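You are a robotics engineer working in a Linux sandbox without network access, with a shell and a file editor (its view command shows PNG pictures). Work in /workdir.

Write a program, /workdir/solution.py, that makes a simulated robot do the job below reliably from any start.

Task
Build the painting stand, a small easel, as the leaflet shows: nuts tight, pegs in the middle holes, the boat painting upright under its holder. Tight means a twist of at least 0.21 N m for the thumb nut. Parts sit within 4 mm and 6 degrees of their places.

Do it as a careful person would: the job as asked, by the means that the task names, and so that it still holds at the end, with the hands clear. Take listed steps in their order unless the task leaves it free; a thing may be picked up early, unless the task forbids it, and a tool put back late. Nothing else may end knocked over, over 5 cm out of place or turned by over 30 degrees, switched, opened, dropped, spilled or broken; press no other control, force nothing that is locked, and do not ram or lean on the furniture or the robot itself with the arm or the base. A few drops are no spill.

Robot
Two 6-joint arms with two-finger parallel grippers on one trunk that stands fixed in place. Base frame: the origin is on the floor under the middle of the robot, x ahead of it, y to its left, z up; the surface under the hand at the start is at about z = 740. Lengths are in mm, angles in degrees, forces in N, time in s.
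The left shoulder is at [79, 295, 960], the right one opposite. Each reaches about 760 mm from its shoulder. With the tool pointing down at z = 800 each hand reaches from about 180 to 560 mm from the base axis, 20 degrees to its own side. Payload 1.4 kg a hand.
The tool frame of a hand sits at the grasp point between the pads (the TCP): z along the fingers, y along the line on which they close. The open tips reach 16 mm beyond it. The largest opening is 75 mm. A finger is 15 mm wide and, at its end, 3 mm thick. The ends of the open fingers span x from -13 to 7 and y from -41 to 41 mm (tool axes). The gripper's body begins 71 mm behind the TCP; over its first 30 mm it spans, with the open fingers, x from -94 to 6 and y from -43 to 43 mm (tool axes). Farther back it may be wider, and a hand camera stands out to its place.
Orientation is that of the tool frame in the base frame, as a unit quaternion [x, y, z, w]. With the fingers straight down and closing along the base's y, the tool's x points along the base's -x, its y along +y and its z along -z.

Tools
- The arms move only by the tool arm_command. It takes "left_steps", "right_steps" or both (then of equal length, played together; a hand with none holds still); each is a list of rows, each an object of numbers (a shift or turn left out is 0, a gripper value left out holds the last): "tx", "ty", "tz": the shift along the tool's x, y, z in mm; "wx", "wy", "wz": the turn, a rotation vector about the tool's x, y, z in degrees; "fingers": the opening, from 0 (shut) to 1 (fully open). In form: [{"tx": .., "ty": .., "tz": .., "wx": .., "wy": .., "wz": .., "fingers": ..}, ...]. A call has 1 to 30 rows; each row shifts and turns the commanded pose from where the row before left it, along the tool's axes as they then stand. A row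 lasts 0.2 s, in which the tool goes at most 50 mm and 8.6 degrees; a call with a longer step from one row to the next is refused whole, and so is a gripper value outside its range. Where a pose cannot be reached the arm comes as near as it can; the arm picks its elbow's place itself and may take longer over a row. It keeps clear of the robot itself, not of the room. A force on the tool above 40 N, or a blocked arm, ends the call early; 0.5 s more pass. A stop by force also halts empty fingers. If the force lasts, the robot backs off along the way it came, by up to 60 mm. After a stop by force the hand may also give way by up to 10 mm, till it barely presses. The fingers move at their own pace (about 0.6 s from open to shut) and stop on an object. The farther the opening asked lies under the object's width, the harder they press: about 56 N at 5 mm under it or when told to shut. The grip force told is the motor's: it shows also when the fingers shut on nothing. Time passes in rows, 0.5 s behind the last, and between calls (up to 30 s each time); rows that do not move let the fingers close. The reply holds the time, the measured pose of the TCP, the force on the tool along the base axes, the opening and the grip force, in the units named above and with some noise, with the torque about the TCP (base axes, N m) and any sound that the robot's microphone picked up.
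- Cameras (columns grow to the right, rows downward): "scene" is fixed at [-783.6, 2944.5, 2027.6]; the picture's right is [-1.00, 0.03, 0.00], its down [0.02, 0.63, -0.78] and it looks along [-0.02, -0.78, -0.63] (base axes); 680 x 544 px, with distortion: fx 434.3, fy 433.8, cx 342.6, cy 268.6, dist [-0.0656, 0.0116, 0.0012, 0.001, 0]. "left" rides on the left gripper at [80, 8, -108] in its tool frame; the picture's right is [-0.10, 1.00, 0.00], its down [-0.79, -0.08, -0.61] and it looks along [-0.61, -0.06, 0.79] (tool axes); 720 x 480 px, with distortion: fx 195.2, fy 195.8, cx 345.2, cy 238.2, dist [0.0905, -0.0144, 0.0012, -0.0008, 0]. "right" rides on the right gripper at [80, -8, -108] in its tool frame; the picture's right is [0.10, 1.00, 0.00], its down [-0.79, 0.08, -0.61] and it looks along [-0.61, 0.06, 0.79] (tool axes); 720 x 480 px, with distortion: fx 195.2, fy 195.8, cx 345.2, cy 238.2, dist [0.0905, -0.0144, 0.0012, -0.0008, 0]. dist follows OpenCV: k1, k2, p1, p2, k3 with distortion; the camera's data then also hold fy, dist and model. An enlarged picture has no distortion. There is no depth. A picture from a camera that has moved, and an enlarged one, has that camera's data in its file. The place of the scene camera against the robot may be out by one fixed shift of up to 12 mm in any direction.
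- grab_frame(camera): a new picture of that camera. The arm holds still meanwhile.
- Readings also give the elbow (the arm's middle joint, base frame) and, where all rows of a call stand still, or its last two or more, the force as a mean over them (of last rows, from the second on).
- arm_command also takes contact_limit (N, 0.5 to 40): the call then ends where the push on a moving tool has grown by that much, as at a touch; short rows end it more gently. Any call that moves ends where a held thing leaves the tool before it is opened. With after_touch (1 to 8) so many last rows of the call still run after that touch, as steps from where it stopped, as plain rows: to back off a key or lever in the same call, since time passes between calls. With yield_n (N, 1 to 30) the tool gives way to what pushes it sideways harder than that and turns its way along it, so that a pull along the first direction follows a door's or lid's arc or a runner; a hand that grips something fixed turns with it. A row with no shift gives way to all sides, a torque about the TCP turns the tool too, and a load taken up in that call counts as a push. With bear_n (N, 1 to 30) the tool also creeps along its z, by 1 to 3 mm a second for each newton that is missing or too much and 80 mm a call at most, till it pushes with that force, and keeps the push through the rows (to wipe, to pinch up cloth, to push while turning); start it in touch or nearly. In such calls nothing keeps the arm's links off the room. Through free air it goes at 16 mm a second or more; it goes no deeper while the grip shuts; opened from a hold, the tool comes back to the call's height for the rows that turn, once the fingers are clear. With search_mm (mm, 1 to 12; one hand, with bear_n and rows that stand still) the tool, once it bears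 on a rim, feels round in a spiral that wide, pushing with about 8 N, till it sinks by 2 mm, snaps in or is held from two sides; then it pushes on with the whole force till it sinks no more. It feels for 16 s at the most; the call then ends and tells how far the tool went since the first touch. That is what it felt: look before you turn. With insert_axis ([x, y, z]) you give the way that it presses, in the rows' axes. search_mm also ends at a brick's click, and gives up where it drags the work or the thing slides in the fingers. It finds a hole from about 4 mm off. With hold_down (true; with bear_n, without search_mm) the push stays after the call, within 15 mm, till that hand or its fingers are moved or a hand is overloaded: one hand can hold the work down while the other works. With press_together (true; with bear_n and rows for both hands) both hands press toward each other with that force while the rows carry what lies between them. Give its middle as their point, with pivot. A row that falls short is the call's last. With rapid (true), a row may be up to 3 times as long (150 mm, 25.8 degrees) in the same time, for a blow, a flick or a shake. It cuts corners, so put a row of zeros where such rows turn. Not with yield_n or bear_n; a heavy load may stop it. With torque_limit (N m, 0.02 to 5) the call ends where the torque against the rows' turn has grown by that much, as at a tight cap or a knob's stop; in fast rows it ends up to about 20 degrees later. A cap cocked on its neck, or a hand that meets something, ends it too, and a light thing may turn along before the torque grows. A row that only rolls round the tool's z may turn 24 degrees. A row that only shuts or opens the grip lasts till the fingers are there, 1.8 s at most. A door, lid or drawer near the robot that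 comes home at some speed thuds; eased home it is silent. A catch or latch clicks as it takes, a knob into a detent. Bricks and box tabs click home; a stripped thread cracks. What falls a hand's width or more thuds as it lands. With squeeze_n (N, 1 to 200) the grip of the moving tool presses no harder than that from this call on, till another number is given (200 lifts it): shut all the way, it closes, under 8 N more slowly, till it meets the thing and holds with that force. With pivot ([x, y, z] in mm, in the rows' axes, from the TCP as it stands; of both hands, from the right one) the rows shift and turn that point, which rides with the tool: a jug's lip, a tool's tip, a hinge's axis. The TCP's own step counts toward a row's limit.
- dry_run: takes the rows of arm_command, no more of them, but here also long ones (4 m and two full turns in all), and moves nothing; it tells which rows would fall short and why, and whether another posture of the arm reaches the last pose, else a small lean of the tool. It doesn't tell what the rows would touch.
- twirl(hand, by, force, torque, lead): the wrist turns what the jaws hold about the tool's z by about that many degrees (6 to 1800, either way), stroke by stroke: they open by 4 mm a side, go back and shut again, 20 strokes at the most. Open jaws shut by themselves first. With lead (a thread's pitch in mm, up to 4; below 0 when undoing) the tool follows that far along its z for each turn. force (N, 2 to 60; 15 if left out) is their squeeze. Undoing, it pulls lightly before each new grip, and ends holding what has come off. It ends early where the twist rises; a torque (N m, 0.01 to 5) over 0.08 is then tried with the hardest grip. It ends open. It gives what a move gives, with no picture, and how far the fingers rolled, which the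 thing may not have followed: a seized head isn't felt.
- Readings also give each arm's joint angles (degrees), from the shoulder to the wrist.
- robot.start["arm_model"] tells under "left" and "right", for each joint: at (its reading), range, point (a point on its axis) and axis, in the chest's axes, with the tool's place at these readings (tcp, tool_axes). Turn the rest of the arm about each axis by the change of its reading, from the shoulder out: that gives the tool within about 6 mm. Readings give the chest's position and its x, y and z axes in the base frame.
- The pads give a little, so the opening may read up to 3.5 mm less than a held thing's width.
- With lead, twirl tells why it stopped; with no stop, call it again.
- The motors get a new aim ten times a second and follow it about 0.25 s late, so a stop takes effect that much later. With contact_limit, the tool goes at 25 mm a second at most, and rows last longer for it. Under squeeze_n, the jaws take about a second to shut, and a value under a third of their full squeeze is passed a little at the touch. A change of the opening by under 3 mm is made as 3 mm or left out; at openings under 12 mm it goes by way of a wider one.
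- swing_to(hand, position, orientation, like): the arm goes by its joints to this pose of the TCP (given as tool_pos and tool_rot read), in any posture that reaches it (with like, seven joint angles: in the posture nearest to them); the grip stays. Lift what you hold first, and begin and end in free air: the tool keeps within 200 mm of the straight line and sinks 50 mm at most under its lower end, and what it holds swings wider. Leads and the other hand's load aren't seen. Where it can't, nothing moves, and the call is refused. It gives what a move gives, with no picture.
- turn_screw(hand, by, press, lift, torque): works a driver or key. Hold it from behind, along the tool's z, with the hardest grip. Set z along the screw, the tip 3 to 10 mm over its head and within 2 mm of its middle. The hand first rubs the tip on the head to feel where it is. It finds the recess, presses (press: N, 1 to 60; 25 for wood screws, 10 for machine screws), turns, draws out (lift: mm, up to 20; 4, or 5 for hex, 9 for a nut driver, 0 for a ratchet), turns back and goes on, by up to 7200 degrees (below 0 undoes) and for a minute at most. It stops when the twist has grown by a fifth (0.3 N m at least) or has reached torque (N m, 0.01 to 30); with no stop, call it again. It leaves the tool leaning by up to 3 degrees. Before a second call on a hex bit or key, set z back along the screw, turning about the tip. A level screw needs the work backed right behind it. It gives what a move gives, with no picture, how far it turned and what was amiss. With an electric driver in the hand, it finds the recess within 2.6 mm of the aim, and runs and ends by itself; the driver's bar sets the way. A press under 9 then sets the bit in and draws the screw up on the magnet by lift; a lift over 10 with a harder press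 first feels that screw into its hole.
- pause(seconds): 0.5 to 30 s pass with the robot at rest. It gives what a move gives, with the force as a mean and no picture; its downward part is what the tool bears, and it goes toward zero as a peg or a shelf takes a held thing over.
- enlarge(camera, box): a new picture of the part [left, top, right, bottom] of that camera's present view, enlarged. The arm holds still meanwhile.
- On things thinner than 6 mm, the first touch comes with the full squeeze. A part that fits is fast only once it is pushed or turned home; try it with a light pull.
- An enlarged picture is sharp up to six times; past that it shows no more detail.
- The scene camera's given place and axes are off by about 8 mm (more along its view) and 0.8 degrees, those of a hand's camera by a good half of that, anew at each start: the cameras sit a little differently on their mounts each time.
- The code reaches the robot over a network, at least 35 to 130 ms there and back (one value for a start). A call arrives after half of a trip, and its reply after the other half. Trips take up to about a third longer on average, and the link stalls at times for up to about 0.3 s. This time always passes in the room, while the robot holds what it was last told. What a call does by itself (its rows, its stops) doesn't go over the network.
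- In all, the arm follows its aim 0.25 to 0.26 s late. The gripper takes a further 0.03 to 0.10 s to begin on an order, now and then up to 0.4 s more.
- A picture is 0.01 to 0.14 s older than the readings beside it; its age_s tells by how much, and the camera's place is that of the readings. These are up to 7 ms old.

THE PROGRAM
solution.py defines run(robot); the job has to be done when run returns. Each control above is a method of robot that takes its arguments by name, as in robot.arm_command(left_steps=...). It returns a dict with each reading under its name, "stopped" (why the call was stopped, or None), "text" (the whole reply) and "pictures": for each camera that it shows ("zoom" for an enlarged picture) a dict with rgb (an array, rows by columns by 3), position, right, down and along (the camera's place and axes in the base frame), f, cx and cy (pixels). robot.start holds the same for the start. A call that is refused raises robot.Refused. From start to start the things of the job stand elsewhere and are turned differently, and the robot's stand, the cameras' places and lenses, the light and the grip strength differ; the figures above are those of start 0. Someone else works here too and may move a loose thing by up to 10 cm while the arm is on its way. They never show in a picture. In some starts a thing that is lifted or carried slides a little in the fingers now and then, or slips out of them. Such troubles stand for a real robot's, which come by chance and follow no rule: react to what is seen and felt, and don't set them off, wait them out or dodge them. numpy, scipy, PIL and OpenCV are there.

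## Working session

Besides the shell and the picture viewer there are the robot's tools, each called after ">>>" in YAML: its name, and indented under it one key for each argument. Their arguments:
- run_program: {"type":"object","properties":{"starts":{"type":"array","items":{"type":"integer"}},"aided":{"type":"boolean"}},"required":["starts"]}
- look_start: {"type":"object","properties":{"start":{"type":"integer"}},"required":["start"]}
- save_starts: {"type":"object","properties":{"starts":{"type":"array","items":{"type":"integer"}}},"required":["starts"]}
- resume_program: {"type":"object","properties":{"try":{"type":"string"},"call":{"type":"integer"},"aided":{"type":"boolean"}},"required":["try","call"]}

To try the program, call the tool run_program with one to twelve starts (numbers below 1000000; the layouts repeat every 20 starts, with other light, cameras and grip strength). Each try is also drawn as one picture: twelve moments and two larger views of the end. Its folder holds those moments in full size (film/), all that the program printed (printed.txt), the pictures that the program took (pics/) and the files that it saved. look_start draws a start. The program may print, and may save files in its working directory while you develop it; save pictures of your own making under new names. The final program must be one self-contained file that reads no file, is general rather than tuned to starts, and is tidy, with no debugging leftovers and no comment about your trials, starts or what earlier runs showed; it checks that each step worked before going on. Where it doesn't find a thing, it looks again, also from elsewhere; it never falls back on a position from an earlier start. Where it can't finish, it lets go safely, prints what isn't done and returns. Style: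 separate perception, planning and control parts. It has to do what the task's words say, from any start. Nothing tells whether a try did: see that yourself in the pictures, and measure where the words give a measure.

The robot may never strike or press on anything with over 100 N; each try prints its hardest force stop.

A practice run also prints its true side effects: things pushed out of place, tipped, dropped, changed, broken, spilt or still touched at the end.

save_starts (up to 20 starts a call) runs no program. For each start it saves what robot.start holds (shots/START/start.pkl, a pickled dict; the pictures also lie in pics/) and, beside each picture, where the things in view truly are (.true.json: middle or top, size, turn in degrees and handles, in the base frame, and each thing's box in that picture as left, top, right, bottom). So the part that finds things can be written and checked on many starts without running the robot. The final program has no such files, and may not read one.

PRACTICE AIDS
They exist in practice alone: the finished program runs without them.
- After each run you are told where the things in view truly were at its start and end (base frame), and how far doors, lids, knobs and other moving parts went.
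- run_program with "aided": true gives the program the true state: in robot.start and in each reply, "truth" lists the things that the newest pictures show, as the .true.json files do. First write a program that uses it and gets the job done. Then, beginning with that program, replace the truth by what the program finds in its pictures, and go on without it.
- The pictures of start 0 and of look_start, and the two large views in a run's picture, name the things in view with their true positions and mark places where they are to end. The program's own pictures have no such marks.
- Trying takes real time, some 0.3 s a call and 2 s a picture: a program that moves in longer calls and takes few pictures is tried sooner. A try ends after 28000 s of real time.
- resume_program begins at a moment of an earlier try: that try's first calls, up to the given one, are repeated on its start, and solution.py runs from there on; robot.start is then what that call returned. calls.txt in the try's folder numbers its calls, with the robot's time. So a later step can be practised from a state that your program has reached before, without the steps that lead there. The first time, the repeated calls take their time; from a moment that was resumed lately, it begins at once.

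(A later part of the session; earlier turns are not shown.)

```bash
cd /workdir && cat src/62_grasp.py src/64_steps.py src/66_spots.py
```

```text
# =============================================================================
# Planning: grasps, and the way of a part to its place
# =============================================================================

def pinches(axis, width, points, merit=0.0, depths=(3, 7, 10, 12.5), at=np.eye(4), step=10):
    """Rows (tool pose in the part's frame, width, merit): the jaws close along the axis and
    have one of the points this far beyond the TCP; the fingers may come from any side."""
    square = frame(np.roll(axis, 1), axis) @ turn(X, 90)
    return [(at @ shift(*point) @ square @ turn(Y, angle) @ flip @ shift(-PAD[0], 0, -depth), width,
             merit - 0.35 * abs(depth - 5) - 0.03 * k)
            for k, point in enumerate(points) for angle in range(0, 360, step) for flip in ROUND[::6] for depth in depths]


def along(axis, places, through=(0, 0, 0)):
    return [np.add(through, place * axis) for place in places]


@functools.lru_cache(maxsize=None)
def grasps(kind):
    """All ways to hold a part: (tool poses in its frame, widths, merits)."""
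    rows = {
        "base": lambda: pinches(Y, 40.4, along(X, (0, -25, 25), -16 * Z), depths=(4,), at=BEAM),
        "upright": lambda: pinches(X, 24, along(Z, (135, 110, 160, 85, 175))) + pinches(Y, 18, along(Z, (135, 160)), -4),
        "mast": lambda: pinches(X, 30, along(Z, (235, 260, 285, 200, 155))) + pinches(Y, 12, along(Z, (260, 155)), -4),
        "rail": lambda: pinches(Y, 24, along(X, (0, 45), 7 * Z)) + pinches(Z, 14, along(X, (0, 45), 7 * Z), -4),
        "ledge": lambda: (pinches(Y, 5, along(X, (0, -45, 45, -80, 80), (0, -19.5, 26)), depths=(11, 12.5))
                          + pinches(Y, 44, along(X, (0, -45, 45), 14 * Z), 3)),
        "painting": lambda: pinches(Y, 16, [(x, 0, z) for z in (166, 145, 120, 90) for x in (-50, 50)] + [(0, 0, 166)], depths=(5,)),
        "holder": lambda: pinches(X, 56, along(Y, (-8, -17, 2), 15 * Z), step=5) + pinches(Y, 52, [15 * Z], step=5),
        "peg": lambda: pinches(X, 20, along(Z, (2.5, 5)), depths=(7, 10, 12)) + pinches(X, 12.2, [22 * Z], -2),
        "nut": lambda: pinches(X, 28, [9.5 * Z], depths=(10, 12.5), step=5),
    }[kind.name]()
    rows = [(same @ tool, width, merit) for same in kind.alike[:6] for tool, width, merit in rows]
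    return tuple(np.array(column, float) for column in zip(*rows))


def spread(width):
    """How far the jaws open to pass round a thing of this width."""
    return np.minimum(width + 15, WIDEST)


class Goal:
    """Poses at which a part may be let go, the shift from there to where its way in begins,
    and by how much it is turned on its way in."""

    def __init__(self, poses, entry=40 * Z, merits=0.0, twist=0):
        self.poses, self.entry, self.twist = np.reshape(poses, (-1, 4, 4)), np.asarray(entry, float), twist
        self.merits = np.broadcast_to(merits, len(self.poses))

    def merit(self, space, tools, widths):
        """For each grasp: how well it suits the best of the poses, and which that is."""
        ends = (self.poses[:, None] @ tools).reshape(-1, 4, 4)
        shares = np.linspace(0, 1, int(np.linalg.norm(self.entry) / 45) + 2)
        widths = np.tile(widths, len(self.poses))
        room = space.allows(np.array([ends, backed(ends, 20), backed(ends, 45)]), np.minimum(widths + 9, WIDEST))
        turned = [(self.poses[:, None] @ turn(Z, angle) @ tools).reshape(-1, 4, 4) for angle in range(0, self.twist + 1, 30)]
        way = np.array(turned[1:] + [shift(*self.entry * share) @ turned[-1] for share in shares[1:]])
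        alive = room > 0
        room[alive] = np.minimum(room[alive], space.allows(way[:, alive], widths[alive]))
        ease = leeway(space.hand.solve(ends))
        merit = np.where(room > 1, np.minimum(room, 8) * 0.5 + np.minimum(ease, 25) * 0.1, -np.inf)
        merit = merit.reshape(len(self.poses), -1) + self.merits[:, None]
        return merit.max(0), merit.argmax(0)


class Move:
    """One hand takes a thing and brings it to a pose, its goal or a stop on the way. In the thing's
    frame, pick is the tool as it comes to it, opened this far, and tool as it holds it."""

    def __init__(self, merit=-np.inf, thing=None, hand=None, pick=None, tool=None, width=0, opening=0, pose=None, last=False):
        self.merit, self.thing, self.hand, self.pose, self.last = merit, thing, hand, pose, last
        self.pick, self.tool, self.width, self.opening = pick, tool, width, opening


def best_of(moves):
    return max(moves, key=lambda move: move.merit, default=Move())


class Router:
    """Plans how a thing that lies on the table gets to a goal. The painting may be taken
    askew while it stands in its slot: the closing jaws then turn it, rest and all."""

    def __init__(self, scene, hands, thing):
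        self.thing, self.hands = thing, hands
        self.others = scene.bodies(but=(thing,))
        self.spaces = {hand: Space(hand, self.others, other=False) for hand in hands}
        self.tools, self.widths, self.merits = grasps(thing.kind)
        self.every = np.ones(len(self.tools), bool)
        slotted = thing.kind.name == "painting" and thing.pose[2, 3] > TABLE + 3
        self.first = {}
        for hand in hands:
            skews = np.array([0, -8, 8, -16, 16, -23, 23] if slotted else [0])
            merit = np.array([self.takes(hand, thing.pose, self.every, skew) - abs(skew) ** 1.5 / 12 for skew in skews])
            self.first[hand] = merit.max(0) + self.merits, skews[merit.argmax(0)]

    def askew(self, among, skew):
        """These grasps turned about the upright through their pads, and how far the jaws must open."""
        tools = self.tools[among]
        return about(shift(*apply(tools, PAD).T), turn(Z, skew)) @ tools, spread(self.widths[among] + 2 * abs(skew))

    def takes(self, hand, pose, among, skew=0):
        """How well each grasp among some takes the thing from this pose, or sets it down there."""
        merit = np.full(len(self.tools), -np.inf)
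        among = among & ((pose @ self.tools)[:, 2, 2] < 0.2)
        if among.any():
            tools, openings = self.askew(among, skew)
            tools = pose @ tools
            space = Space(hand, self.others + [(self.thing.shape, pose)], other=False)
            room = space.allows(np.array([tools, backed(tools, 20), backed(tools, 45), raised(tools, 45)]), openings)
            alive = room > 1
            room[alive] = np.minimum(room[alive], self.spaces[hand].allows(tools[None, alive], self.widths[among][alive] - 3) - 1)
            ease = leeway(hand.solve(tools))
            merit[among] = np.where(room > 1, np.minimum(room, 3) + np.minimum(ease, 20) * 0.1 - tools[:, 2, 2] * 2, -np.inf)
        return merit

    def ends(self, hand, goal, among):
        merit, which = np.full(len(self.tools), -np.inf), np.zeros(len(self.tools), int)
        if among.any():
            merit[among], which[among] = goal.merit(self.spaces[hand], self.tools[among], self.widths[among])
        return merit, which

    def usable(self, hand):
        return np.isfinite(self.first[hand][0])

    def move(self, hand, merit, poses, last):
        """The best move, given each grasp's merit and pose at the far end."""
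        first, skews = self.first[hand]
        k = (merit + first).argmax()
        (pick,), (opening,) = self.askew([k], skews[k])
        return Move(merit[k] + first[k], self.thing, hand, pick, self.tools[k], self.widths[k], opening,
                    np.broadcast_to(poses, self.tools.shape)[k], last)

    def direct(self, goal):
        ends = {hand: self.ends(hand, goal, self.usable(hand)) for hand in self.hands}
        return best_of(self.move(hand, merit, goal.poses[which], True) for hand, (merit, which) in ends.items())

    def stop(self, pose):
        return best_of(self.move(hand, self.takes(hand, pose, self.usable(hand)), pose, False) for hand in self.hands)

    def by_way_of(self, goal, stops):
        """The best move to one of the (pose, merit) stops from which the goal can be reached."""
        best = Move()
        if any(self.usable(hand).any() for hand in self.hands):
            last = {hand: self.ends(hand, goal, self.every)[0] + self.merits for hand in self.hands}
            for pose, worth in stops:
                onward = max((self.takes(hand, pose, np.isfinite(last[hand])) + last[hand]).max() for hand in self.hands)
                if onward + worth > best.merit:
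                    move = self.stop(pose)
                    move.merit = min(move.merit, onward) + worth + 0.1 * min(max(move.merit, onward), 20) - 2
                    best = best_of((best, move))
        return best


def next_move(scene, hands, things, goal):
    """The best move toward a goal with any of these things; its merit is -inf if there is none."""
    routers = [Router(scene, hands, thing) for thing in things]
    move = best_of(router.direct(goal) for router in routers)
    if move.merit > 0:
        return move
    hop = best_of(router.by_way_of(goal, stops_for(scene, router.thing)) for router in routers)
    return hop if hop.merit > move.merit + 5 else move


def drags(scene, hands, thing):
    """The best way to draw a low thing toward where it is easier to take, with shut fingers
    pressed on its top: (hand, tool at the touch, shift), or None."""
    middle, others = thing.middle, scene.bodies(but=(thing,))
    top = np.r_[middle[:2], thing.corners[:, 2].max()]
    best, most = None, -np.inf
    for hand in hands:
        outward = unit((middle - hand.root[:3, 3]) * (1, 1, 0))
        yaw, pitch, roll = (a.ravel() for a in np.meshgrid(heading(outward) + np.array([-30, -15, 0, 15, 30]),
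                                                           np.arange(-10, 71, 5), (-90, -45, 0, 45, 90)))
        turned = tool_pose((0, 0, 0), yaw, pitch, roll)
        tips = apply(turned, [(6.5, 0, 16), (-5, 0, 16)])
        tools = shift(*(top - 4 * outward - tips[np.arange(len(tips)), tips[..., 2].argmin(1)]).T) @ turned
        space = Space(hand, others, other=False)
        for angle in range(0, 360, 30):
            way = 50 * turn(Z, angle)[:3, 0]
            clear = elbow_room(scene, thing, shift(*np.outer(way, (0.5, 1))) @ thing.pose)
            far = np.linalg.norm(np.abs((middle + way)[:2]) - (390, 270))
            worth = np.minimum(clear[1], 60) / 2 - far
            if clear.min() > 3 and worth + 20 > most:
                room = space.allows(np.array([raised(tools, 30), tools, shift(*way) @ tools]), 0)
                merit = np.where(room > 1, np.minimum(room, 20) + worth, -np.inf)
                if merit.max() > most:
                    best, most = (hand, tools[merit.argmax()], way), merit.max()
    return best


def strokes(space, nut):
    """Tool poses that turn a nut at this pose as far clockwise as the arm allows in one grip."""
    angles, best = np.arange(360, -361, -7.5), []
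    for tilt in (10, 16, 22, 28, 34):
        tools = nut @ turn(Z, angles) @ shift(z=6.5) @ turn(Y, -tilt) @ DOWN @ shift(-1, 0, -15)
        fine = (space.allows(tools[None], 40) > 1.5) & (leeway(space.hand.solve(tools)) > 5)
        runs = [list(run) for good, run in itertools.groupby(range(len(angles)), fine.__getitem__) if good]
        longest = max(runs, key=len, default=[])
        spare = max(len(longest) - 21, 0)
        longest = longest[spare // 2:][:21]
        if len(longest) > len(best) + 1:
            best = tools[longest]
    return best


# =============================================================================
# Planning: where each part belongs, in the easel's own axes
# =============================================================================

class Seat:
    """A part's place on the easel. It goes in against the way, pushed with up to force. The points in
    tips lead; they meet the easel when the part is still as far out as depths tells. A part that is
    screwed on gets its first twist as it comes, and stays out by what the thread has yet to draw."""

    def __init__(self, kind, pose, way, tips, depths, force, leans=(0,), twist=0, thread=0.0):
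        self.kind, self.pose, self.way = KINDS[kind], BEAM @ pose, BEAM[:3, :3] @ way
        self.tips, self.depths, self.force = apply(self.pose, np.reshape(tips, (-1, 3))), depths, force
        self.leans, self.twist, self.thread = leans, twist, thread
        self.travel = depths[0] + 12

    def goal(self, easel):
        poses = [easel @ self.pose @ turn(X, lean) @ same for lean in self.leans for same in self.kind.alike]
        merits = np.repeat(-0.2 * np.abs(self.leans), len(self.kind.alike))
        return Goal(poses, easel[:3, :3] @ self.way * self.travel, merits, self.twist)

    def out(self, mm):
        return shift(*self.way * mm)


UPRIGHT_TOP = 190 - SOCKET_DEPTH
HOLE = 75 - SOCKET_DEPTH
ENDS = [(-SPAN, 0, 0), (SPAN, 0, 0)]
SIDES = {"left": -SPAN, "right": SPAN}
SEATS = {
    **{f"{side} upright": Seat("upright", shift(x, -0.5, -SOCKET_DEPTH), Z, (0, 0, 0), [SOCKET_DEPTH], 11) for side, x in SIDES.items()},
    "rail": Seat("rail", shift(0, -0.5, UPRIGHT_TOP), Z, ENDS, [21], 6),
    **{f"{side} nut": Seat("nut", shift(x, -0.5, UPRIGHT_TOP + 14), Z, (0, 0, 0), [7], 4, twist=60, thread=5.7) for side, x in SIDES.items()},
    "mast": Seat("mast", shift(0, -0.5, -SOCKET_DEPTH), Z, (0, 0, 0), [UPRIGHT_TOP + 14 + SOCKET_DEPTH, SOCKET_DEPTH], 11),
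    **{f"{side} peg": Seat("peg", shift(x, -67.5, HOLE) @ LYING, -Y, 75 * Z, [17], 8) for side, x in SIDES.items()},
    "ledge": Seat("ledge", shift(0, -32.5, HOLE - 1.9), Z, ENDS, [12], 3, leans=(0, 4, 8)),
    "painting": Seat("painting", shift(0, -20.5, HOLE + 18.1), Z, [(-65, 0, 0), (65, 0, 0)], [9], 3),
    "holder": Seat("holder", shift(0, -11.5, HOLE + 191.1), Z, (0, 11, 7), [37], 6)}


# =============================================================================
# Planning: free spots on the table
# =============================================================================

def elbow_room(scene, thing, poses, reach=120.0):
    """How far a thing at each of these poses stays from the others and inside the table's rim."""
    points = apply(poses, thing.shape.points)
    room = np.minimum(scene.inland(points) + 20, reach)
    for shape, pose in scene.bodies(but=(thing,)):
        flat = np.concatenate([points, points * (1, 1, 0) + (0, 0, TABLE + 10)], 1)
        room = np.minimum(room, shape.distance(apply(inv(pose), flat), reach).min(1))
    return room


def site_merit(scene, base, poses):
    """How well the base would stand at each pose: facing the robot, where both hands reach it."""
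    room = elbow_room(scene, base, poses)
    yaw = np.degrees(np.arctan2(poses[:, 1, 0], poses[:, 0, 0]))
    return (np.minimum(room, 90) + 2 * np.minimum(room - 20, 0) - 0.5 * np.abs(poses[:, 0, 3] - 410)
            - 0.25 * np.abs(poses[:, 1, 3] + 10) - 0.8 * np.abs(wrap(yaw + 90))) / 5


def building_sites(scene, base):
    x, y, yaw = (a.ravel() for a in np.meshgrid(np.arange(380, 441, 10), np.arange(-60, 61, 15), (-98, -90, -82)))
    poses = shift(x, y, TABLE) @ turn(Z, yaw)
    merit = site_merit(scene, base, poses)
    best = np.argsort(-merit)[:12]
    return Goal(poses[best], merits=merit[best] - merit.max() + 5)


def stops_for(scene, thing, count=8):
    """(pose, merit) for laying a thing down on its way: a few well spread spots, in all turns."""
    x, y = (a.ravel() for a in np.meshgrid(np.arange(250, 541, 36), np.arange(-420, 421, 40)))
    rest, stops = thing.kind.rests[bool(thing.kind.raised)], []
    for yaw in range(0, thing.kind.period(rest), 30):
        poses = shift(x, y, TABLE) @ turn(Z, yaw) @ rest
        room = elbow_room(scene, thing, poses, 70)
        merit = np.where(room > 22, room / 25 - np.abs(x - 400) / 150 - np.abs(np.abs(y) - 230) / 300, -np.inf)
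        for _ in range(count):
            k = merit.argmax()
            if np.isfinite(merit[k]):
                stops.append((poses[k], merit[k]))
                merit[np.hypot(x - x[k], y - y[k]) < 110] = -np.inf
    return sorted(stops, key=lambda stop: -stop[1])
```

```bash
cd /workdir && cat src/70_hand.py src/80_skills.py
```

```text
# =============================================================================
# Control: moving one hand
# =============================================================================

FIELD = np.array([(110.0, 0.0), (590.0, 400.0)])  # the part of a hand camera's picture that is of use


class Trouble(Exception):
    """A step cannot be finished as things stand."""


def read_pose(position, quaternion):
    pose = shift(*position)
    pose[:3, :3] = Rotation.from_quat(quaternion).as_matrix()
    return pose


def camera_pose(picture):
    return frame(picture["right"], picture["along"], picture["position"])


def eased(count):
    share = np.arange(1, count + 1) / count
    return share * share * (3 - 2 * share)


class Hand(Arm):
    """An arm that can be moved. q is the posture that it reads, aim the one that it was told."""

    LAG = 0.6                                     # degrees that friction leaves between the two

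    def __init__(self, robot, name, at_rest):
        picture = robot.grab_frame(camera=name)["pictures"][name]
        tool = read_pose(at_rest[name + "_tool_pos"], at_rest[name + "_tool_rot"])
        super().__init__(SIDE[name], inv(tool) @ camera_pose(picture))
        self.robot, self.name, self.lens = robot, name, View(picture, None)
        self.other = self.load = None
        self.read(at_rest)
        self.aim, self.opening, self.span = self.q, self.width, 0.0

    def read(self, reply):
        self.q = joints(self.side, read_pose(reply[self.name + "_tool_pos"], reply[self.name + "_tool_rot"]))
        self.width = reply[self.name + "_grip_width"]
        self.force = np.array(reply.get(self.name + "_mean force", reply[self.name + "_wrist_force"]))
        self.torque = np.array(reply[self.name + "_wrist_torque"])

    def rows(self, postures):
        poses = links(self.side, np.array([self.aim, *postures]))[-1]
        return [dict(zip(("tx", "ty", "tz", "wx", "wy", "wz"), to_step(step).tolist()))
                for step in inv(poses[:-1]) @ poses[1:]]

    def command(self, rows, **options):
        reply = self.robot.arm_command(**{self.name + "_steps": rows}, **options)
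        self.read(reply)
        self.other.read(reply)
        return reply

    def play(self, postures, opening=None, **options):
        """Aim at these postures, one a row. Returns why that was stopped, or None."""
        for first in range(0, len(postures), 30):
            part = postures[first:first + 30]
            rows = self.rows(part)
            if opening is not None:
                self.opening, rows[0]["fingers"] = opening, float(np.clip(opening / WIDEST, 0, 1))
            stopped = self.command(rows, **options)["stopped"]
            self.aim = self.q if stopped else part[-1]
            if stopped:
                return stopped
        return None

    def sweep(self, start, end):
        """The postures, one a row, of a smooth move by the joints."""
        poses = links(self.side, np.linspace(start, end, 9))[-1]
        rows = 8 * max(max(mm / 44, degrees / 7.8) for mm, degrees in map(gap, poses[:-1], poses[1:]))
        return start + np.outer(eased(math.ceil(1.5 * max(rows, np.abs(end - start).max() / 11)) + 1), end - start)

    def travel(self, path, opening=None):
        """Go through free air by these postures."""
        corners = [self.aim, *path]
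        stopped = self.play(np.vstack([self.sweep(a, b) for a, b in zip(corners, corners[1:])]), opening)
        self.aim = self.q + np.clip(self.aim - self.q, -self.LAG, self.LAG)
        return stopped

    def line(self, tool, stride=12.0, rest=0, **options):
        """Go straight to a true pose, by at most stride mm a row, and rest there for some rows."""
        start = self.tool()
        mm, degrees = gap(start, tool)
        count = math.ceil(1.5 * max(mm / stride, degrees / 6)) + (mm > 4)
        way = self.solve(np.array([blend(start, tool, share) for share in [*eased(max(count, 1)), *[1] * rest]]))
        if leeway(way).min() < 0:
            raise Trouble(f"the {self.name} hand cannot reach there")
        return self.play(way + self.aim - self.q, **options)

    def miss(self, tool, points, way=np.zeros(3)):
        """How far these points of the tool are off from where a true pose has them, across a way."""
        off = apply(self.tool(), points) - apply(tool, points)
        return np.linalg.norm(off - np.outer(off @ way, way), axis=1).max()

    def glide(self, tool, points, way, stages, within=0.6, tries=6):
        """Come up to a true pose against a way, stopping at these distances from it, so that friction
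        stays on one side of the joints; then nudge the hand till these points of it are in line."""
        for out in stages:
            self.line(shift(*way * out) @ tool)
        for _ in range(tries):
            if self.miss(tool, points, way) < within:
                break
            self.line(blend(self.tool(), shift(*way * stages[-1]) @ tool, 0.7))

    def relax(self):
        """Stop pushing on whatever is touched."""
        lead = self.aim - self.q
        self.play(self.sweep(self.aim, self.aim - lead + np.clip(lead, -0.3, 0.3)))

    def grip(self, opening, **options):
        return self.play([self.aim] * 2, opening, **options)

    def picture(self, box):
        """An enlarged picture, placed by what is known of the arm's errors."""
        picture = self.robot.enlarge(camera=self.name, box=[float(edge) for edge in box])["pictures"]["zoom"]
        self.q = joints(self.side, camera_pose(picture) @ inv(self.seat))
        return Shot(picture, self, (self, self.other))

    def picture_of(self, points, border=15.0):
        """An enlarged picture of what lies this near to these points."""
        self.lens.pose = self.tool() @ self.mount()
        pixels = self.lens.project(np.vstack([points + border * way for way in (X, Y, Z, -X, -Y, -Z)]))
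        pixels = np.clip(pixels, *FIELD)
        size = np.maximum(np.ptp(pixels, axis=0), (150, 110))
        middle = np.clip((pixels.min(0) + pixels.max(0)) / 2, FIELD[0] + size / 2, FIELD[1] - size / 2)
        return self.picture(np.r_[middle - size / 2, middle + size / 2])


# =============================================================================
# Control: looking, taking and laying down
# =============================================================================

FINGER_BOX, WIDE_BOX = (200, 170, 490, 330), (130, 0, 570, 290)
PARKED = ((270, 400, 1000), 8, 0)
SURVEY = [PARKED, ((420, 380, 1050), 0, 27), ((400, 130, 1050), -12, 25), ((290, 110, 1015), -22, 14), ((260, 170, 1000), -8, -2)]


def stance(hand, position, yaw, pitch):
    """The posture for a tool pose that is given for the left hand, mirrored for the right one."""
    return joints(hand.side, tool_pose(np.multiply(position, (1, hand.side, 1)), hand.side * yaw, pitch))


class Worker:
    """Both hands, with what they know of the table."""

    def __init__(self, robot):
        self.robot = robot
        at_rest = robot.pause(seconds=1.0)
        self.hands = [Hand(robot, name, at_rest) for name in SIDE]
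        self.hands[0].other, self.hands[1].other = self.hands[::-1]
        self.scene = Scene(self.hands)
        self.rng = np.random.default_rng(0)

    def space(self, hand):
        return Space(hand, self.scene.bodies(but=(hand.load,)), load_points(hand))

    def go(self, hand, q, opening=None):
        """Bring a hand to a posture round all that is known; the other one makes way if it has to."""
        narrow = min(hand.width, WIDEST if opening is None else opening)
        if Space(hand, []).room(q, narrow)[0] < MARGIN and hand.other.load is None:
            self.park(hand.other)
        path = self.space(hand).path(hand.q, q, narrow, self.rng)
        if path is None:
            raise Trouble(f"the {hand.name} hand has no free way")
        if hand.travel(path, opening if opening == narrow else None):
            raise Trouble(f"the {hand.name} hand met something on its way")
        if opening is not None and opening > narrow:
            hand.grip(opening)

    def park(self, hand):
        q = stance(hand, *PARKED)
        if np.abs(q - hand.q).max() > 3:
            path = self.space(hand).path(hand.q, q, hand.width, self.rng)
            if path is None or hand.travel(path):
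                raise Trouble(f"the {hand.name} hand cannot get clear")

    def survey(self):
        """Look the table over from well above it; find the kit and learn the arms' errors."""
        for hand in self.hands:
            self.scene.see_fingers(hand.picture(FINGER_BOX))
        for hand in sorted(self.hands, key=lambda hand: -abs(hand.tool()[1, 3])):
            hand.travel([stance(hand, *PARKED)])
        shots = []
        for hand in self.hands:
            for view in SURVEY:
                hand.travel([stance(hand, *view)])
                shots.append(hand.picture(WIDE_BOX))
            hand.travel([stance(hand, *PARKED)])
        if not self.scene.find_base(shots):
            raise Trouble("the base is not to be seen")
        self.scene.find_rest(shots)

    def view(self, hand, points, **wishes):
        """Go where the hand's camera sees these points, and take a picture."""
        blinds = self.scene.bodies() + [(shape, hand.other.tool()) for shape in gripper(round(hand.other.width))]
        space = self.space(hand)
        for q in space.viewpoints(points, blinds=blinds, **wishes)[:4]:
            path = space.path(hand.q, q, hand.width, self.rng)
            if path is not None:
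                if hand.travel(path):
                    raise Trouble(f"the {hand.name} hand met something on its way")
                return hand.picture_of(points, 35)
        return None

    def confirm(self, hand, thing):
        """Look at a thing on the table from where the hand is; is it still there?"""
        shot = hand.picture_of(thing.corners)
        self.scene.loosen(thing, doubt((2.5, 2.5, 1), (0.3, 0.3, 2), inv(thing.pose) @ shift(*thing.middle)))
        return self.scene.sight(shot, thing) and self.scene.lies_there(shot, thing)

    def take(self, thing, move):
        hand = move.hand
        self.park(hand.other)
        self.go(hand, hand.solve(backed(thing.pose @ move.tool, 45)), spread(move.width))
        if not self.confirm(hand, thing):
            raise Trouble(f"the {thing.kind.name} is not where it was")
        tool = thing.pose @ move.tool
        hand.glide(tool, [PAD], unit(Z - tool[:3, 2]), (18, 5, 0), within=1.0, tries=2)
        hand.grip(0, squeeze_n=200)
        if not -5 < hand.width - move.width < 3:
            raise Trouble(f"the grip on the {thing.kind.name} is amiss")
        slid = (inv(tool) @ hand.tool())[:3, 3] * (1, 0, 1)
        hold = inv(move.tool @ shift(*slid))
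        self.scene.put(thing, hold, doubt((1.2, 0.4, 1.2), (1, 2, 1), inv(hold) @ shift(*PAD)), hand)
        hand.load, hand.span = thing, hand.width
        hand.line(raised(hand.tool(), 45))
        self.check_hold(hand)

    def check_hold(self, hand):
        """Make sure that the load is still held, and see how it sits in the fingers."""
        thing = hand.load
        if hand.width < hand.span - 3:
            raise Trouble(f"the {thing.kind.name} has slipped out of the fingers")
        self.scene.loosen(thing, doubt((2.5, 0.2, 2.5), (0.4, 3, 0.4), inv(thing.place.pose) @ shift(*PAD)))
        return self.scene.sight(hand.picture_of(thing.corners), thing)

    def release(self, hand):
        """Open the fingers; the load stays where it is believed to be."""
        thing = hand.load
        self.scene.put(thing, thing.pose, doubt(2.5, 2.5, shift(*thing.shape.middle)))
        hand.load = None
        hand.grip(min(hand.span + 11, WIDEST))

    def lay_down(self, hand, pose):
        thing = hand.load
        self.go(hand, hand.solve(raised(pose, 40) @ inv(thing.place.pose)))
        self.check_hold(hand)
        tool = pose @ inv(thing.place.pose)
        hand.glide(tool, [PAD], Z, (15, 6), tries=0)
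        hand.line(raised(tool, -2), 4)
        self.release(hand)
        hand.line(backed(hand.tool(), 45))
        self.scene.put(thing, pose, on_table(pose, 3, 3))
        if not self.confirm(hand, thing):
            raise Trouble(f"the {thing.kind.name} is not where it was laid")

    def fetch(self, thing, goal):
        """Take a thing so that it can be brought to the goal, laying it down once more if need be."""
        for _ in range(3):
            router = Router(self.scene, self.hands, thing)
            first = router.first()
            move = router.direct(goal, first)
            if not np.isfinite(move.merit):
                move = router.by_way_of(goal, first, stops_for(self.scene, thing, (0,)))
            if not np.isfinite(move.merit):
                break
            self.take(thing, move)
            if move.last:
                return move
            self.lay_down(move.hand, move.pose)
        raise Trouble(f"no grasp brings the {thing.kind.name} to its place")
```

```bash
cd /workdir && cat src/85_build.py; cat dev/harness.py dev/t9.py dev/sim.py dev/p2.py
```

```text
# =============================================================================
# Control: fitting the parts to the easel
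# =============================================================================

SEATED = 2.5                                      # mm that a part may seem to be out and still be home
SNUG, TIGHT = 0.17, 0.31                          # N m beyond the twist of a free nut


class Builder(Worker):
    @property
    def easel(self):
        return self.scene.named("base")[0]

    def way(self, seat):
        return self.easel.pose[:3, :3] @ seat.way

    def tool_at(self, hand, pose):
        """The tool's pose that has the load at this pose on the easel."""
        return self.easel.pose @ pose @ inv(hand.load.place.pose)

    def offset(self, thing, seat, home):
        """Where a part's tips are from home, in the easel's axes."""
        tip = seat.tips.mean(0)
        return apply(inv(self.easel.pose) @ thing.pose @ inv(home), tip) - tip

    def out(self, thing, seat, home):
        """How far a part is still out of its seat."""
        return self.offset(thing, seat, home) @ seat.way

    def joint(self, thing, seat, out):
        """Points of a part and of the easel near where they meet when it is this far out.
        Both may have given way there since they were last seen."""
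        spots = apply(self.easel.pose @ seat.out(out), seat.tips)
        near = []
        for body, mm, degrees in ((self.easel, 1.8, 0.4), (thing, 0.7, 0.2)):
            self.scene.loosen(body, doubt(mm, degrees, inv(body.pose) @ shift(*spots.mean(0))))
            points = apply(body.pose, body.shape.skin)
            points = points[apart(points, 0, spots, 0) < 70]
            near.append(points[::len(points) // 25 + 1])
        return np.vstack(near)

    def glance(self, hand, thing, seat, out):
        """See a part and the easel from where the hand is. Returns whether both showed."""
        return self.scene.sight(hand.picture_of(self.joint(thing, seat, out)), self.easel, thing)

    def watch(self, hand, thing, seat, out, views):
        """See a part and the easel from several sides. Returns how many of the views showed both."""
        points, ways, seen = self.joint(thing, seat, out), [self.way(seat)], 0
        toward = self.easel.pose[:3, :3] @ (self.rng.normal(0, 0.15), -1, 0.9)
        while seen < views and len(ways) < views + 3:
            shot = self.view(hand, points, toward=toward, distance=max(200.0, np.ptp(seat.tips[:, 0])), unlike=ways)
            if shot is None:
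                break
            ways.append(unit(shot.pose[:3, 3] - points.mean(0)))
            seen += self.scene.sight(shot, self.easel, thing)
        return seen

    def bring(self, seat, thing):
        """Fetch a part and hold it before its seat. Returns the hand and the part's pose when home."""
        move = self.fetch(thing, seat.goal(self.easel.pose))
        hand, home = move.hand, inv(self.easel.pose) @ move.pose @ turn(Z, seat.twist)
        self.go(hand, hand.solve(self.tool_at(hand, seat.out(seat.travel) @ home)))
        self.check_hold(hand)
        return hand, home

    def line_up(self, hand, seat, home, stages):
        tool = self.tool_at(hand, home)
        hand.glide(tool, apply(inv(tool) @ self.easel.pose, seat.tips), self.way(seat), stages)

    def take_aim(self, hand, seat, home, depth):
        """Learn how the held part stands to the easel, just before the two meet."""
        if seat.twist:
            for angle in (-seat.twist, 0):
                self.line_up(hand, seat, home @ turn(Z, angle), (depth + 9,))
                self.glance(hand, hand.load, seat, depth + 5)
        else:
            self.glance(hand, hand.load, seat, depth + 5)
            self.watch(hand.other, hand.load, seat, depth + 5, 2)

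    def slide_in(self, hand, seat, home, until):
        """Push the part in by short steps, setting it straight anew at each one, till it is only
        this far out or bears the seat's force."""
        step, idle, out = 3.5, 0, self.out(hand.load, seat, home)
        while out > until + 0.7 and idle < 10:
            ahead = [out - depth for depth in (*seat.depths, 0) if depth < out + 5]
            step = min(step, max(min(ahead, default=0) - 2, 3.5), max(out - until, 2))
            hand.line(self.tool_at(hand, seat.out(out - step) @ home), rest=2 * (idle > 0))
            before, out = out, self.out(hand.load, seat, home)
            print('   ',self.offset(hand.load,seat,home)@BEAM[:3,:3],round(hand.force@self.way(seat),1),hand.force.round()) if VERB[0]>1 else 0
            went = before - out > 0.45 * step
            if idle and not went and (hand.force @ self.way(seat) > seat.force or idle > 2 and out < 0):
                break
            step, idle = (min(1.6 * step, 14), 0) if went else (3.5, idle + 1)

    def insert(self, hand, seat, home):
        """Bring the held part home, by way of each place where it meets the easel."""
        thing = hand.load
        self.line_up(hand, seat, home, (seat.depths[0] + 10,))
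        for depth, until in zip(seat.depths, [depth + 8 for depth in seat.depths[1:]] + [seat.thread - 5]):
            for attempt in range(5):
                self.take_aim(hand, seat, home, depth)
                aside = self.rng.normal(0, 0.3 * attempt, 3)
                aim = shift(*aside - seat.way * (aside @ seat.way)) @ home
                self.line_up(hand, seat, aim, (depth + 6, depth + 3))
                if self.push_home(hand, seat, aim, until):
                    break
                out = self.out(thing, seat, home)
                self.line_up(hand, seat, home, np.linspace(out, depth + 10, 5)[1:])
            else:
                raise Trouble(f"the {thing.kind.name} will not go in")

    def push_home(self, hand, seat, home, until):
        """Slide the part in, and again if it has slid in the fingers. Returns whether it got there."""
        for _ in range(3):
            self.slide_in(hand, seat, home, until)
            hand.relax()
            felt = self.out(hand.load, seat, home)
            self.check_hold(hand)
            out = self.out(hand.load, seat, home)
            if out < max(until, seat.thread) + SEATED:
                return True
            if out < felt + 1.5:
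                break
        return False

    def nudge(self, hand, seat, pose, mm):
        """Aim the held part this much farther out, and read the push on it at rest."""
        hand.line(self.tool_at(hand, seat.out(self.out(hand.load, seat, pose) + mm) @ pose), rest=2)
        return hand.force @ self.way(seat)

    def catch_thread(self, hand, seat, home):
        """Turn the held nut while pressing it on its stud. Returns whether it then withstands a light pull."""
        nut = hand.load
        for angle in range(0, seat.twist + 1, 15):
            pose = home @ turn(Z, -angle)
            push = self.nudge(hand, seat, pose, -0.3)
            for _ in range(3 if angle < seat.twist else 0):
                if push < seat.force:
                    push = self.nudge(hand, seat, pose, -1.8)
        hand.relax()
        self.glance(hand, nut, seat, seat.thread)
        pressed = self.out(nut, seat, home)
        for _ in range(3):
            if self.nudge(hand, seat, pose, 3.5) < -5 or self.out(nut, seat, home) > pressed + 4:
                break
        self.glance(hand, nut, seat, seat.thread)
        print('   pull',round(pressed,1),round(self.out(nut, seat, home),1),hand.force @ self.way(seat))
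        if self.out(nut, seat, home) > pressed + 2:
            self.line_up(hand, seat, pose, (seat.depths[0] + 6,))
            return False
        hand.relax()
        self.slide_in(hand, seat, pose, seat.thread - 5)
        return True

    def screw_down(self, hand, seat, home):
        """Start the held nut on its thread, run it down stroke by stroke, and tighten it."""
        nut = hand.load
        for attempt in itertools.count():
            if self.catch_thread(hand, seat, home):
                break
            if attempt == 7:
                raise Trouble("the nut does not catch its thread")
            self.insert(hand, seat, home)
        hand.relax()
        self.release(hand)
        if not self.glance(hand, nut, seat, seat.thread) or np.linalg.norm(self.offset(nut, seat, home) - seat.thread * seat.way) > 4:
            raise Trouble("the nut has not stayed on its stud")
        tools = strokes(Space(hand, self.scene.bodies(but=(nut,))), self.easel.pose @ home @ shift(z=1))
        if len(tools) < 6:
            raise Trouble("the nut is out of reach")
        free, open_width = [], hand.opening
        for _ in range(int(440 / len(tools))):
            self.regrip(hand, tools, open_width, 25)
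            stopped = hand.play(hand.solve(tools[1:]), torque_limit=SNUG)
            if stopped and self.tighten(hand, seat, tools, open_width, np.median(free or [0.1])):
                hand.grip(open_width)
                return
            free.append(self.twist(hand, seat))
        raise Trouble("the nut does not get tight")

    def twist(self, hand, seat):
        """The torque in N m against a clockwise turn about a seat's axis."""
        lever = hand.tool()[:3, 3] - apply(self.easel.pose, seat.tips[0])
        return (hand.torque + np.cross(lever / 1000, hand.force)) @ self.way(seat)

    def regrip(self, hand, tools, open_width, squeeze):
        """Open, go back to the start of a stroke, and take hold of the nut again."""
        hand.grip(open_width)
        here = int(np.argmin([gap(hand.tool(), tool)[1] for tool in tools]))
        if gap(hand.tool(), tools[here])[1] > 6:
            hand.line(tools[here])
        hand.play(hand.solve(tools[here::-1]))
        hand.glide(tools[0], [PAD], Z, (0,), within=1.5, tries=1)
        hand.grip(0, squeeze_n=squeeze)
        if abs(hand.width - NUT.size[0]) > 4:
            raise Trouble("the nut is not between the fingers")

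    def tighten(self, hand, seat, tools, open_width, free):
        """Turn on by small steps till the twist is well over what is asked. Returns whether it got there."""
        self.regrip(hand, tools, open_width, 200)
        lead, twists = hand.aim - hand.q, [0.0]
        for a, b in zip(tools[:7], tools[1:]):
            for share in (0.5, 1):
                hand.play([hand.solve(blend(a, b, share)) + lead] * 3)
                twists.append(self.twist(hand, seat) - free)
                if np.mean(twists[-2:]) > TIGHT:
                    break
            if np.mean(twists[-2:]) > TIGHT:
                break
        print('   twists',round(free,2),np.round(twists,2).tolist())
        hand.relax()
        return max(np.convolve(twists, (0.5, 0.5))) > TIGHT - 0.04

    def check(self, hand, seat, thing, home):
        """Look at a part that was let go; if it sits in its place, it is one with the easel from now on."""
        easel = self.easel
        self.scene.put(thing, easel.pose @ home, doubt(2.5, 2, shift(*thing.shape.middle)))
        seen = self.glance(hand, thing, seat, seat.depths[0] / 2) or self.watch(hand, thing, seat, seat.depths[0] / 2, 1)
        middle = shift(*thing.shape.middle)
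        print('result', seen, to_step(inv(easel.pose @ home @ middle) @ thing.pose @ middle))
        self.scene.remove(thing)
        easel.shape = easel.shape.joined(thing.shape, home)

    def fit(self, seat, thing):
        hand, home = self.bring(seat, thing)
        self.insert(hand, seat, home)
        if seat.twist:
            self.screw_down(hand, seat, home)
        else:
            self.release(hand)
        hand.line(backed(hand.tool(), 45))
        self.check(hand, seat, thing, home)


# ---------------------------------------------------------------- dev harness
import pickle, glob, time, os, io
np.set_printoptions(precision=1, suppress=True, linewidth=170)
_G = globals()
class Proxy:
    def __init__(s, robot):
        s._r, s.n, s.start, s.Refused, s.t, s.truth, s.last = robot, 0, robot.start, robot.Refused, robot.start.get('time_s'), None, None
    def __getattr__(s, name):
        def call(**k):
            s.n += 1
            r = getattr(s._r, name)(**k); s.last = r
            s.t = r.get('time_s', s.t)
            if r.get('truth'): s.truth = r['truth']
            if r.get('stopped'): print(f'  [{s.n}] stopped:', str(r['stopped'])[:160])
            return r
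        return call
def _ids():
    d = {id(v): ('g', k) for k, v in _G.items() if (isinstance(v, type) and v.__module__ == Proxy.__module__) or isinstance(v, Shape)}
    d.update({id(v): ('k', k) for k, v in KINDS.items()}); d.update({id(v): ('s', k) for k, v in SEATS.items()})
    return d
def dump(obj, f):
    ids = _ids()
    class P(pickle.Pickler):
        def persistent_id(s, o): return ('r', 0) if type(o) is Proxy else ids.get(id(o))
    with open(f, 'wb') as h: P(h).dump(obj)
def undump(f, robot=None):
    class U(pickle.Unpickler):
        def persistent_load(s, p): return robot if p[0] == 'r' else {'g': _G, 'k': KINDS, 's': SEATS}[p[0]][p[1]]
    with open(f, 'rb') as h: return U(h).load()
def cp(w, name):
    r = w.robot.pause(seconds=0.5)
    dump((w, w.robot.n, name), f"cp_{r['time_s']:.1f}_{r['left_tool_pos'][0]:.1f}.pkl"); print(f'CP {name} call={w.robot.n} t={r["time_s"]:.0f}')
def resume(robot):
    R = Proxy(robot)
    if not R.start.get('time_s'): return R, None, None
    def key(f):
        t, x = map(float, os.path.basename(f)[3:-4].split('_'))
        return (round(abs(t - R.start['time_s']) / 1.5) + round(abs(x - R.start['left_tool_pos'][0]) / 3), -os.path.getmtime(f))
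    f = min(glob.glob("/workdir/runs/*/cp_*.pkl"), key=key); print('resume', f[14:], key(f)[0])
    w, R.n, name = undump(f, R)
    for h in w.hands: h.read(R.start)
    return R, w, name
def overlay(shot, items, f):
    im = np.ascontiguousarray(shot.rgb[..., ::-1]).copy()
    for (shape, pose, others), c in zip(items, ((0, 255, 0), (255, 0, 255), (255, 255, 0))):
        o = Outline(shot, shape, pose, others)
        for p, t in zip(o.pixels, o.along):
            cv2.line(im, tuple(((p - t * 1.2) * 16).astype(int)), tuple(((p + t * 1.2) * 16).astype(int)), c, 1, cv2.LINE_AA, 4)
    cv2.imwrite(f, im)
VERB = [1]; _k = [0]
_fit = Scene.fit; _sight = Scene.sight; _upd = Estimator.update; LOG = []
def _f(s, shot, thing):
    f = _fit(s, shot, thing); _fs.append((thing, thing.place.pose_in(shot), f)); return f
_fs = []; _sur = [0]
def _u(e, shot, fits):
    _sur[0] = _upd(e, shot, fits); return _sur[0]
def _s(s, shot, *things, **k):
    _fs.clear(); _sur[0] = -1; shot.refresh(); cam = shot.pose; ok = _sight(s, shot, *things, **k)
    if VERB[0]:
        _k[0] += 1; o = f"  s{_k[0]} {shot.arm.name[0]}"; items = []
        for thing, before, f in _fs:
            d = to_step(inv(before @ shift(*thing.shape.middle)) @ f.pose @ shift(*thing.shape.middle))
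            o += f" {thing.kind.name}{'*' if thing.place.carrier else ''} {f.found:.2f}/{f.count} {d}"
            items.append((thing.shape, shot.pose @ inv(cam) @ f.pose, shot.grippers + [(o.shape, o.place.pose_in(shot)) for o in s.things if o is not thing]))
        print(o, f'x{_sur[0]:.0f}', '' if ok else 'NO'); overlay(shot, items, f's{_k[0]}.jpg')
    return ok
Scene.fit, Scene.sight, Estimator.update = _f, _s, _u
_agree = Chart.score
def _sc(s, *a):
    v = _agree(s, *a)
    if VERB[0] and v < 0.75: print(f'  colours {v:.2f}')
    return v
Chart.score = _sc
def quiet(fn):
    def f(*a, **k):
        v = VERB[0]; VERB[0] = 0
        try: return fn(*a, **k)
        finally: VERB[0] = v
    return f
Worker.survey = quiet(Worker.survey)
_take = Worker.take
def _t(w, thing, move):
    T = thing.pose @ move.tool
    print(f'take {thing.kind.name} {move.hand.name} m={move.merit:.1f} last={move.last} at {T[:3,3]} z={(T[:3,2]*10)} w={move.width}')
    _take(w, thing, move); print('  width', move.hand.width)
Worker.take = _t
def run(robot):
    R,w,name=resume(robot)
    names=list(SEATS)
    if name=='rnut on':
        seat=SEATS['right nut']; hand=w.hands[1]; nut=hand.load
        w.screw_down(hand,seat,w.home); hand.line(backed(hand.tool(),45)); w.check(hand,seat,nut,w.home); name='right nut'; cp(w,name)
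    for nm in names[names.index(name)+1:names.index(UNTIL)+1]:
        seat=SEATS[nm]; VERB[0]=2 if nm in LOUD else 1
        side=1 if 'right' not in nm else -1
        w.fit(seat,max(w.scene.named(seat.kind.name),key=lambda t:side*t.middle[1]))
        cp(w,nm)
UNTIL='ledge'; LOUD=('left peg','right peg','ledge')
from util import *
import lib
class FH(Arm):
    def __init__(s,n):
        super().__init__(SIDE[n],shift(80,8*SIDE[n],-108)@frame((-.1*SIDE[n],1,0),(-.61,-.06*SIDE[n],.79))); s.name=n; s.load=None; s.q=joints(s.side,tool_pose((270,s.side*400,1000),s.side*15,0))
def world(L):
    H=[FH('left'),FH('right')]; H[0].other,H[1].other=H[1],H[0]
    sc=Scene(H); tr=truth(L)
    def add(k,T): sc.add(Thing(KINDS[k],T,doubt(1,1)))
    for n,k in (('easel base','base'),('easel upright','upright'),('easel mast','mast'),('cross rail','rail'),('canvas ledge','ledge'),('canvas holder','holder'),('boat painting','painting'),('thumb nut','nut'),('peg rest','peg rest'),('leaflet','leaflet')):
        for t in tr.get(n,[]):
            T=shift(*t['centre'][:2],TABLE)@turn(Z,t['yaw']+(180 if k in('upright','mast') else 0))
            add(k,T@KINDS[k].rests[0])
            if k=='painting': add('painting rest',T)
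            if k=='peg rest':
                for R in RACKED: add('peg',T@R)
    return sc,H
if __name__=='__main__':
  site=shift(400,-20,TABLE)@turn(Z,-90)
  for L in map(int,sys.argv[1:]):
    sc,H=world(L); e=sc.named('base')[0]; e.place.pose=site; o=''; t0=time.time()
    for name,seat in SEATS.items():
        best=None
        for t in sc.named(seat.kind.name):
            r=Router(sc,H,t); f=r.first(); m=r.direct(seat.goal(site),f)
            if best is None or m.merit>best[0].merit: best=m,t,max(v.max() for v in f.values())
        m,t,fm=best
        o+=f" {name.replace('left ','l').replace('right ','r')[:4]}:"+(f"{m.hand.name[0]}{m.merit:.0f}" if np.isfinite(m.merit) else 'HOP' if np.isfinite(fm) else 'NOGRASP')
        sc.things.remove(t); e.shape=e.shape.joined(t.shape,seat.pose)
    print(L,round(time.time()-t0),o,flush=True)
from sim import *
for L in map(int,sys.argv[1:]):
    sc,H=world(L); e=sc.named('base')[0]; t0=time.time()
    if L==5: sc.add(Thing(KINDS['nut'],shift(668,8,TABLE),doubt(1,1)))
    sc.table_rim=np.array([[-1,0,130.],[1,0,-880],[0,1,-700],[0,-1,-700]])
    def do(things,goal):
        o=''
        for k in range(5):
            m=next_move(sc,H,things,goal)
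            if not np.isfinite(m.merit):
                t=things[0]; d=drags(sc,H,t)
                if d is None: return o+'FAIL',t,None
                t.place.pose=shift(*d[2])@t.pose; o+=f'DRAG{d[2][:2].round()}'; continue
            sk=gap(m.pick,m.tool)[1]
            o+=f"{m.hand.name[0]}{m.merit:.0f}"+(f'@{sk:.0f}' if sk>1 else '')
            m.thing.place.pose=m.pose
            if m.last: return o,m.thing,m
            o+='>'
        return o+'FAIL',things[0],None
    g=building_sites(sc,e); o,_,m=do([e],g)
    o+=f" {e.pose[:2,3].round()}{heading(e.pose[:3,0]):.0f} room{elbow_room(sc,e,e.pose[None])[0]:.0f}"
    for name,seat in SEATS.items():
        r,t,m=do(sc.named(seat.kind.name),seat.goal(e.pose))
        o+=f" {seat.kind.name[:3]}:"+r
        sc.things.remove(t); e.shape=e.shape.joined(t.shape,seat.pose)
    print(L,round(time.time()-t0),o,flush=True)
```

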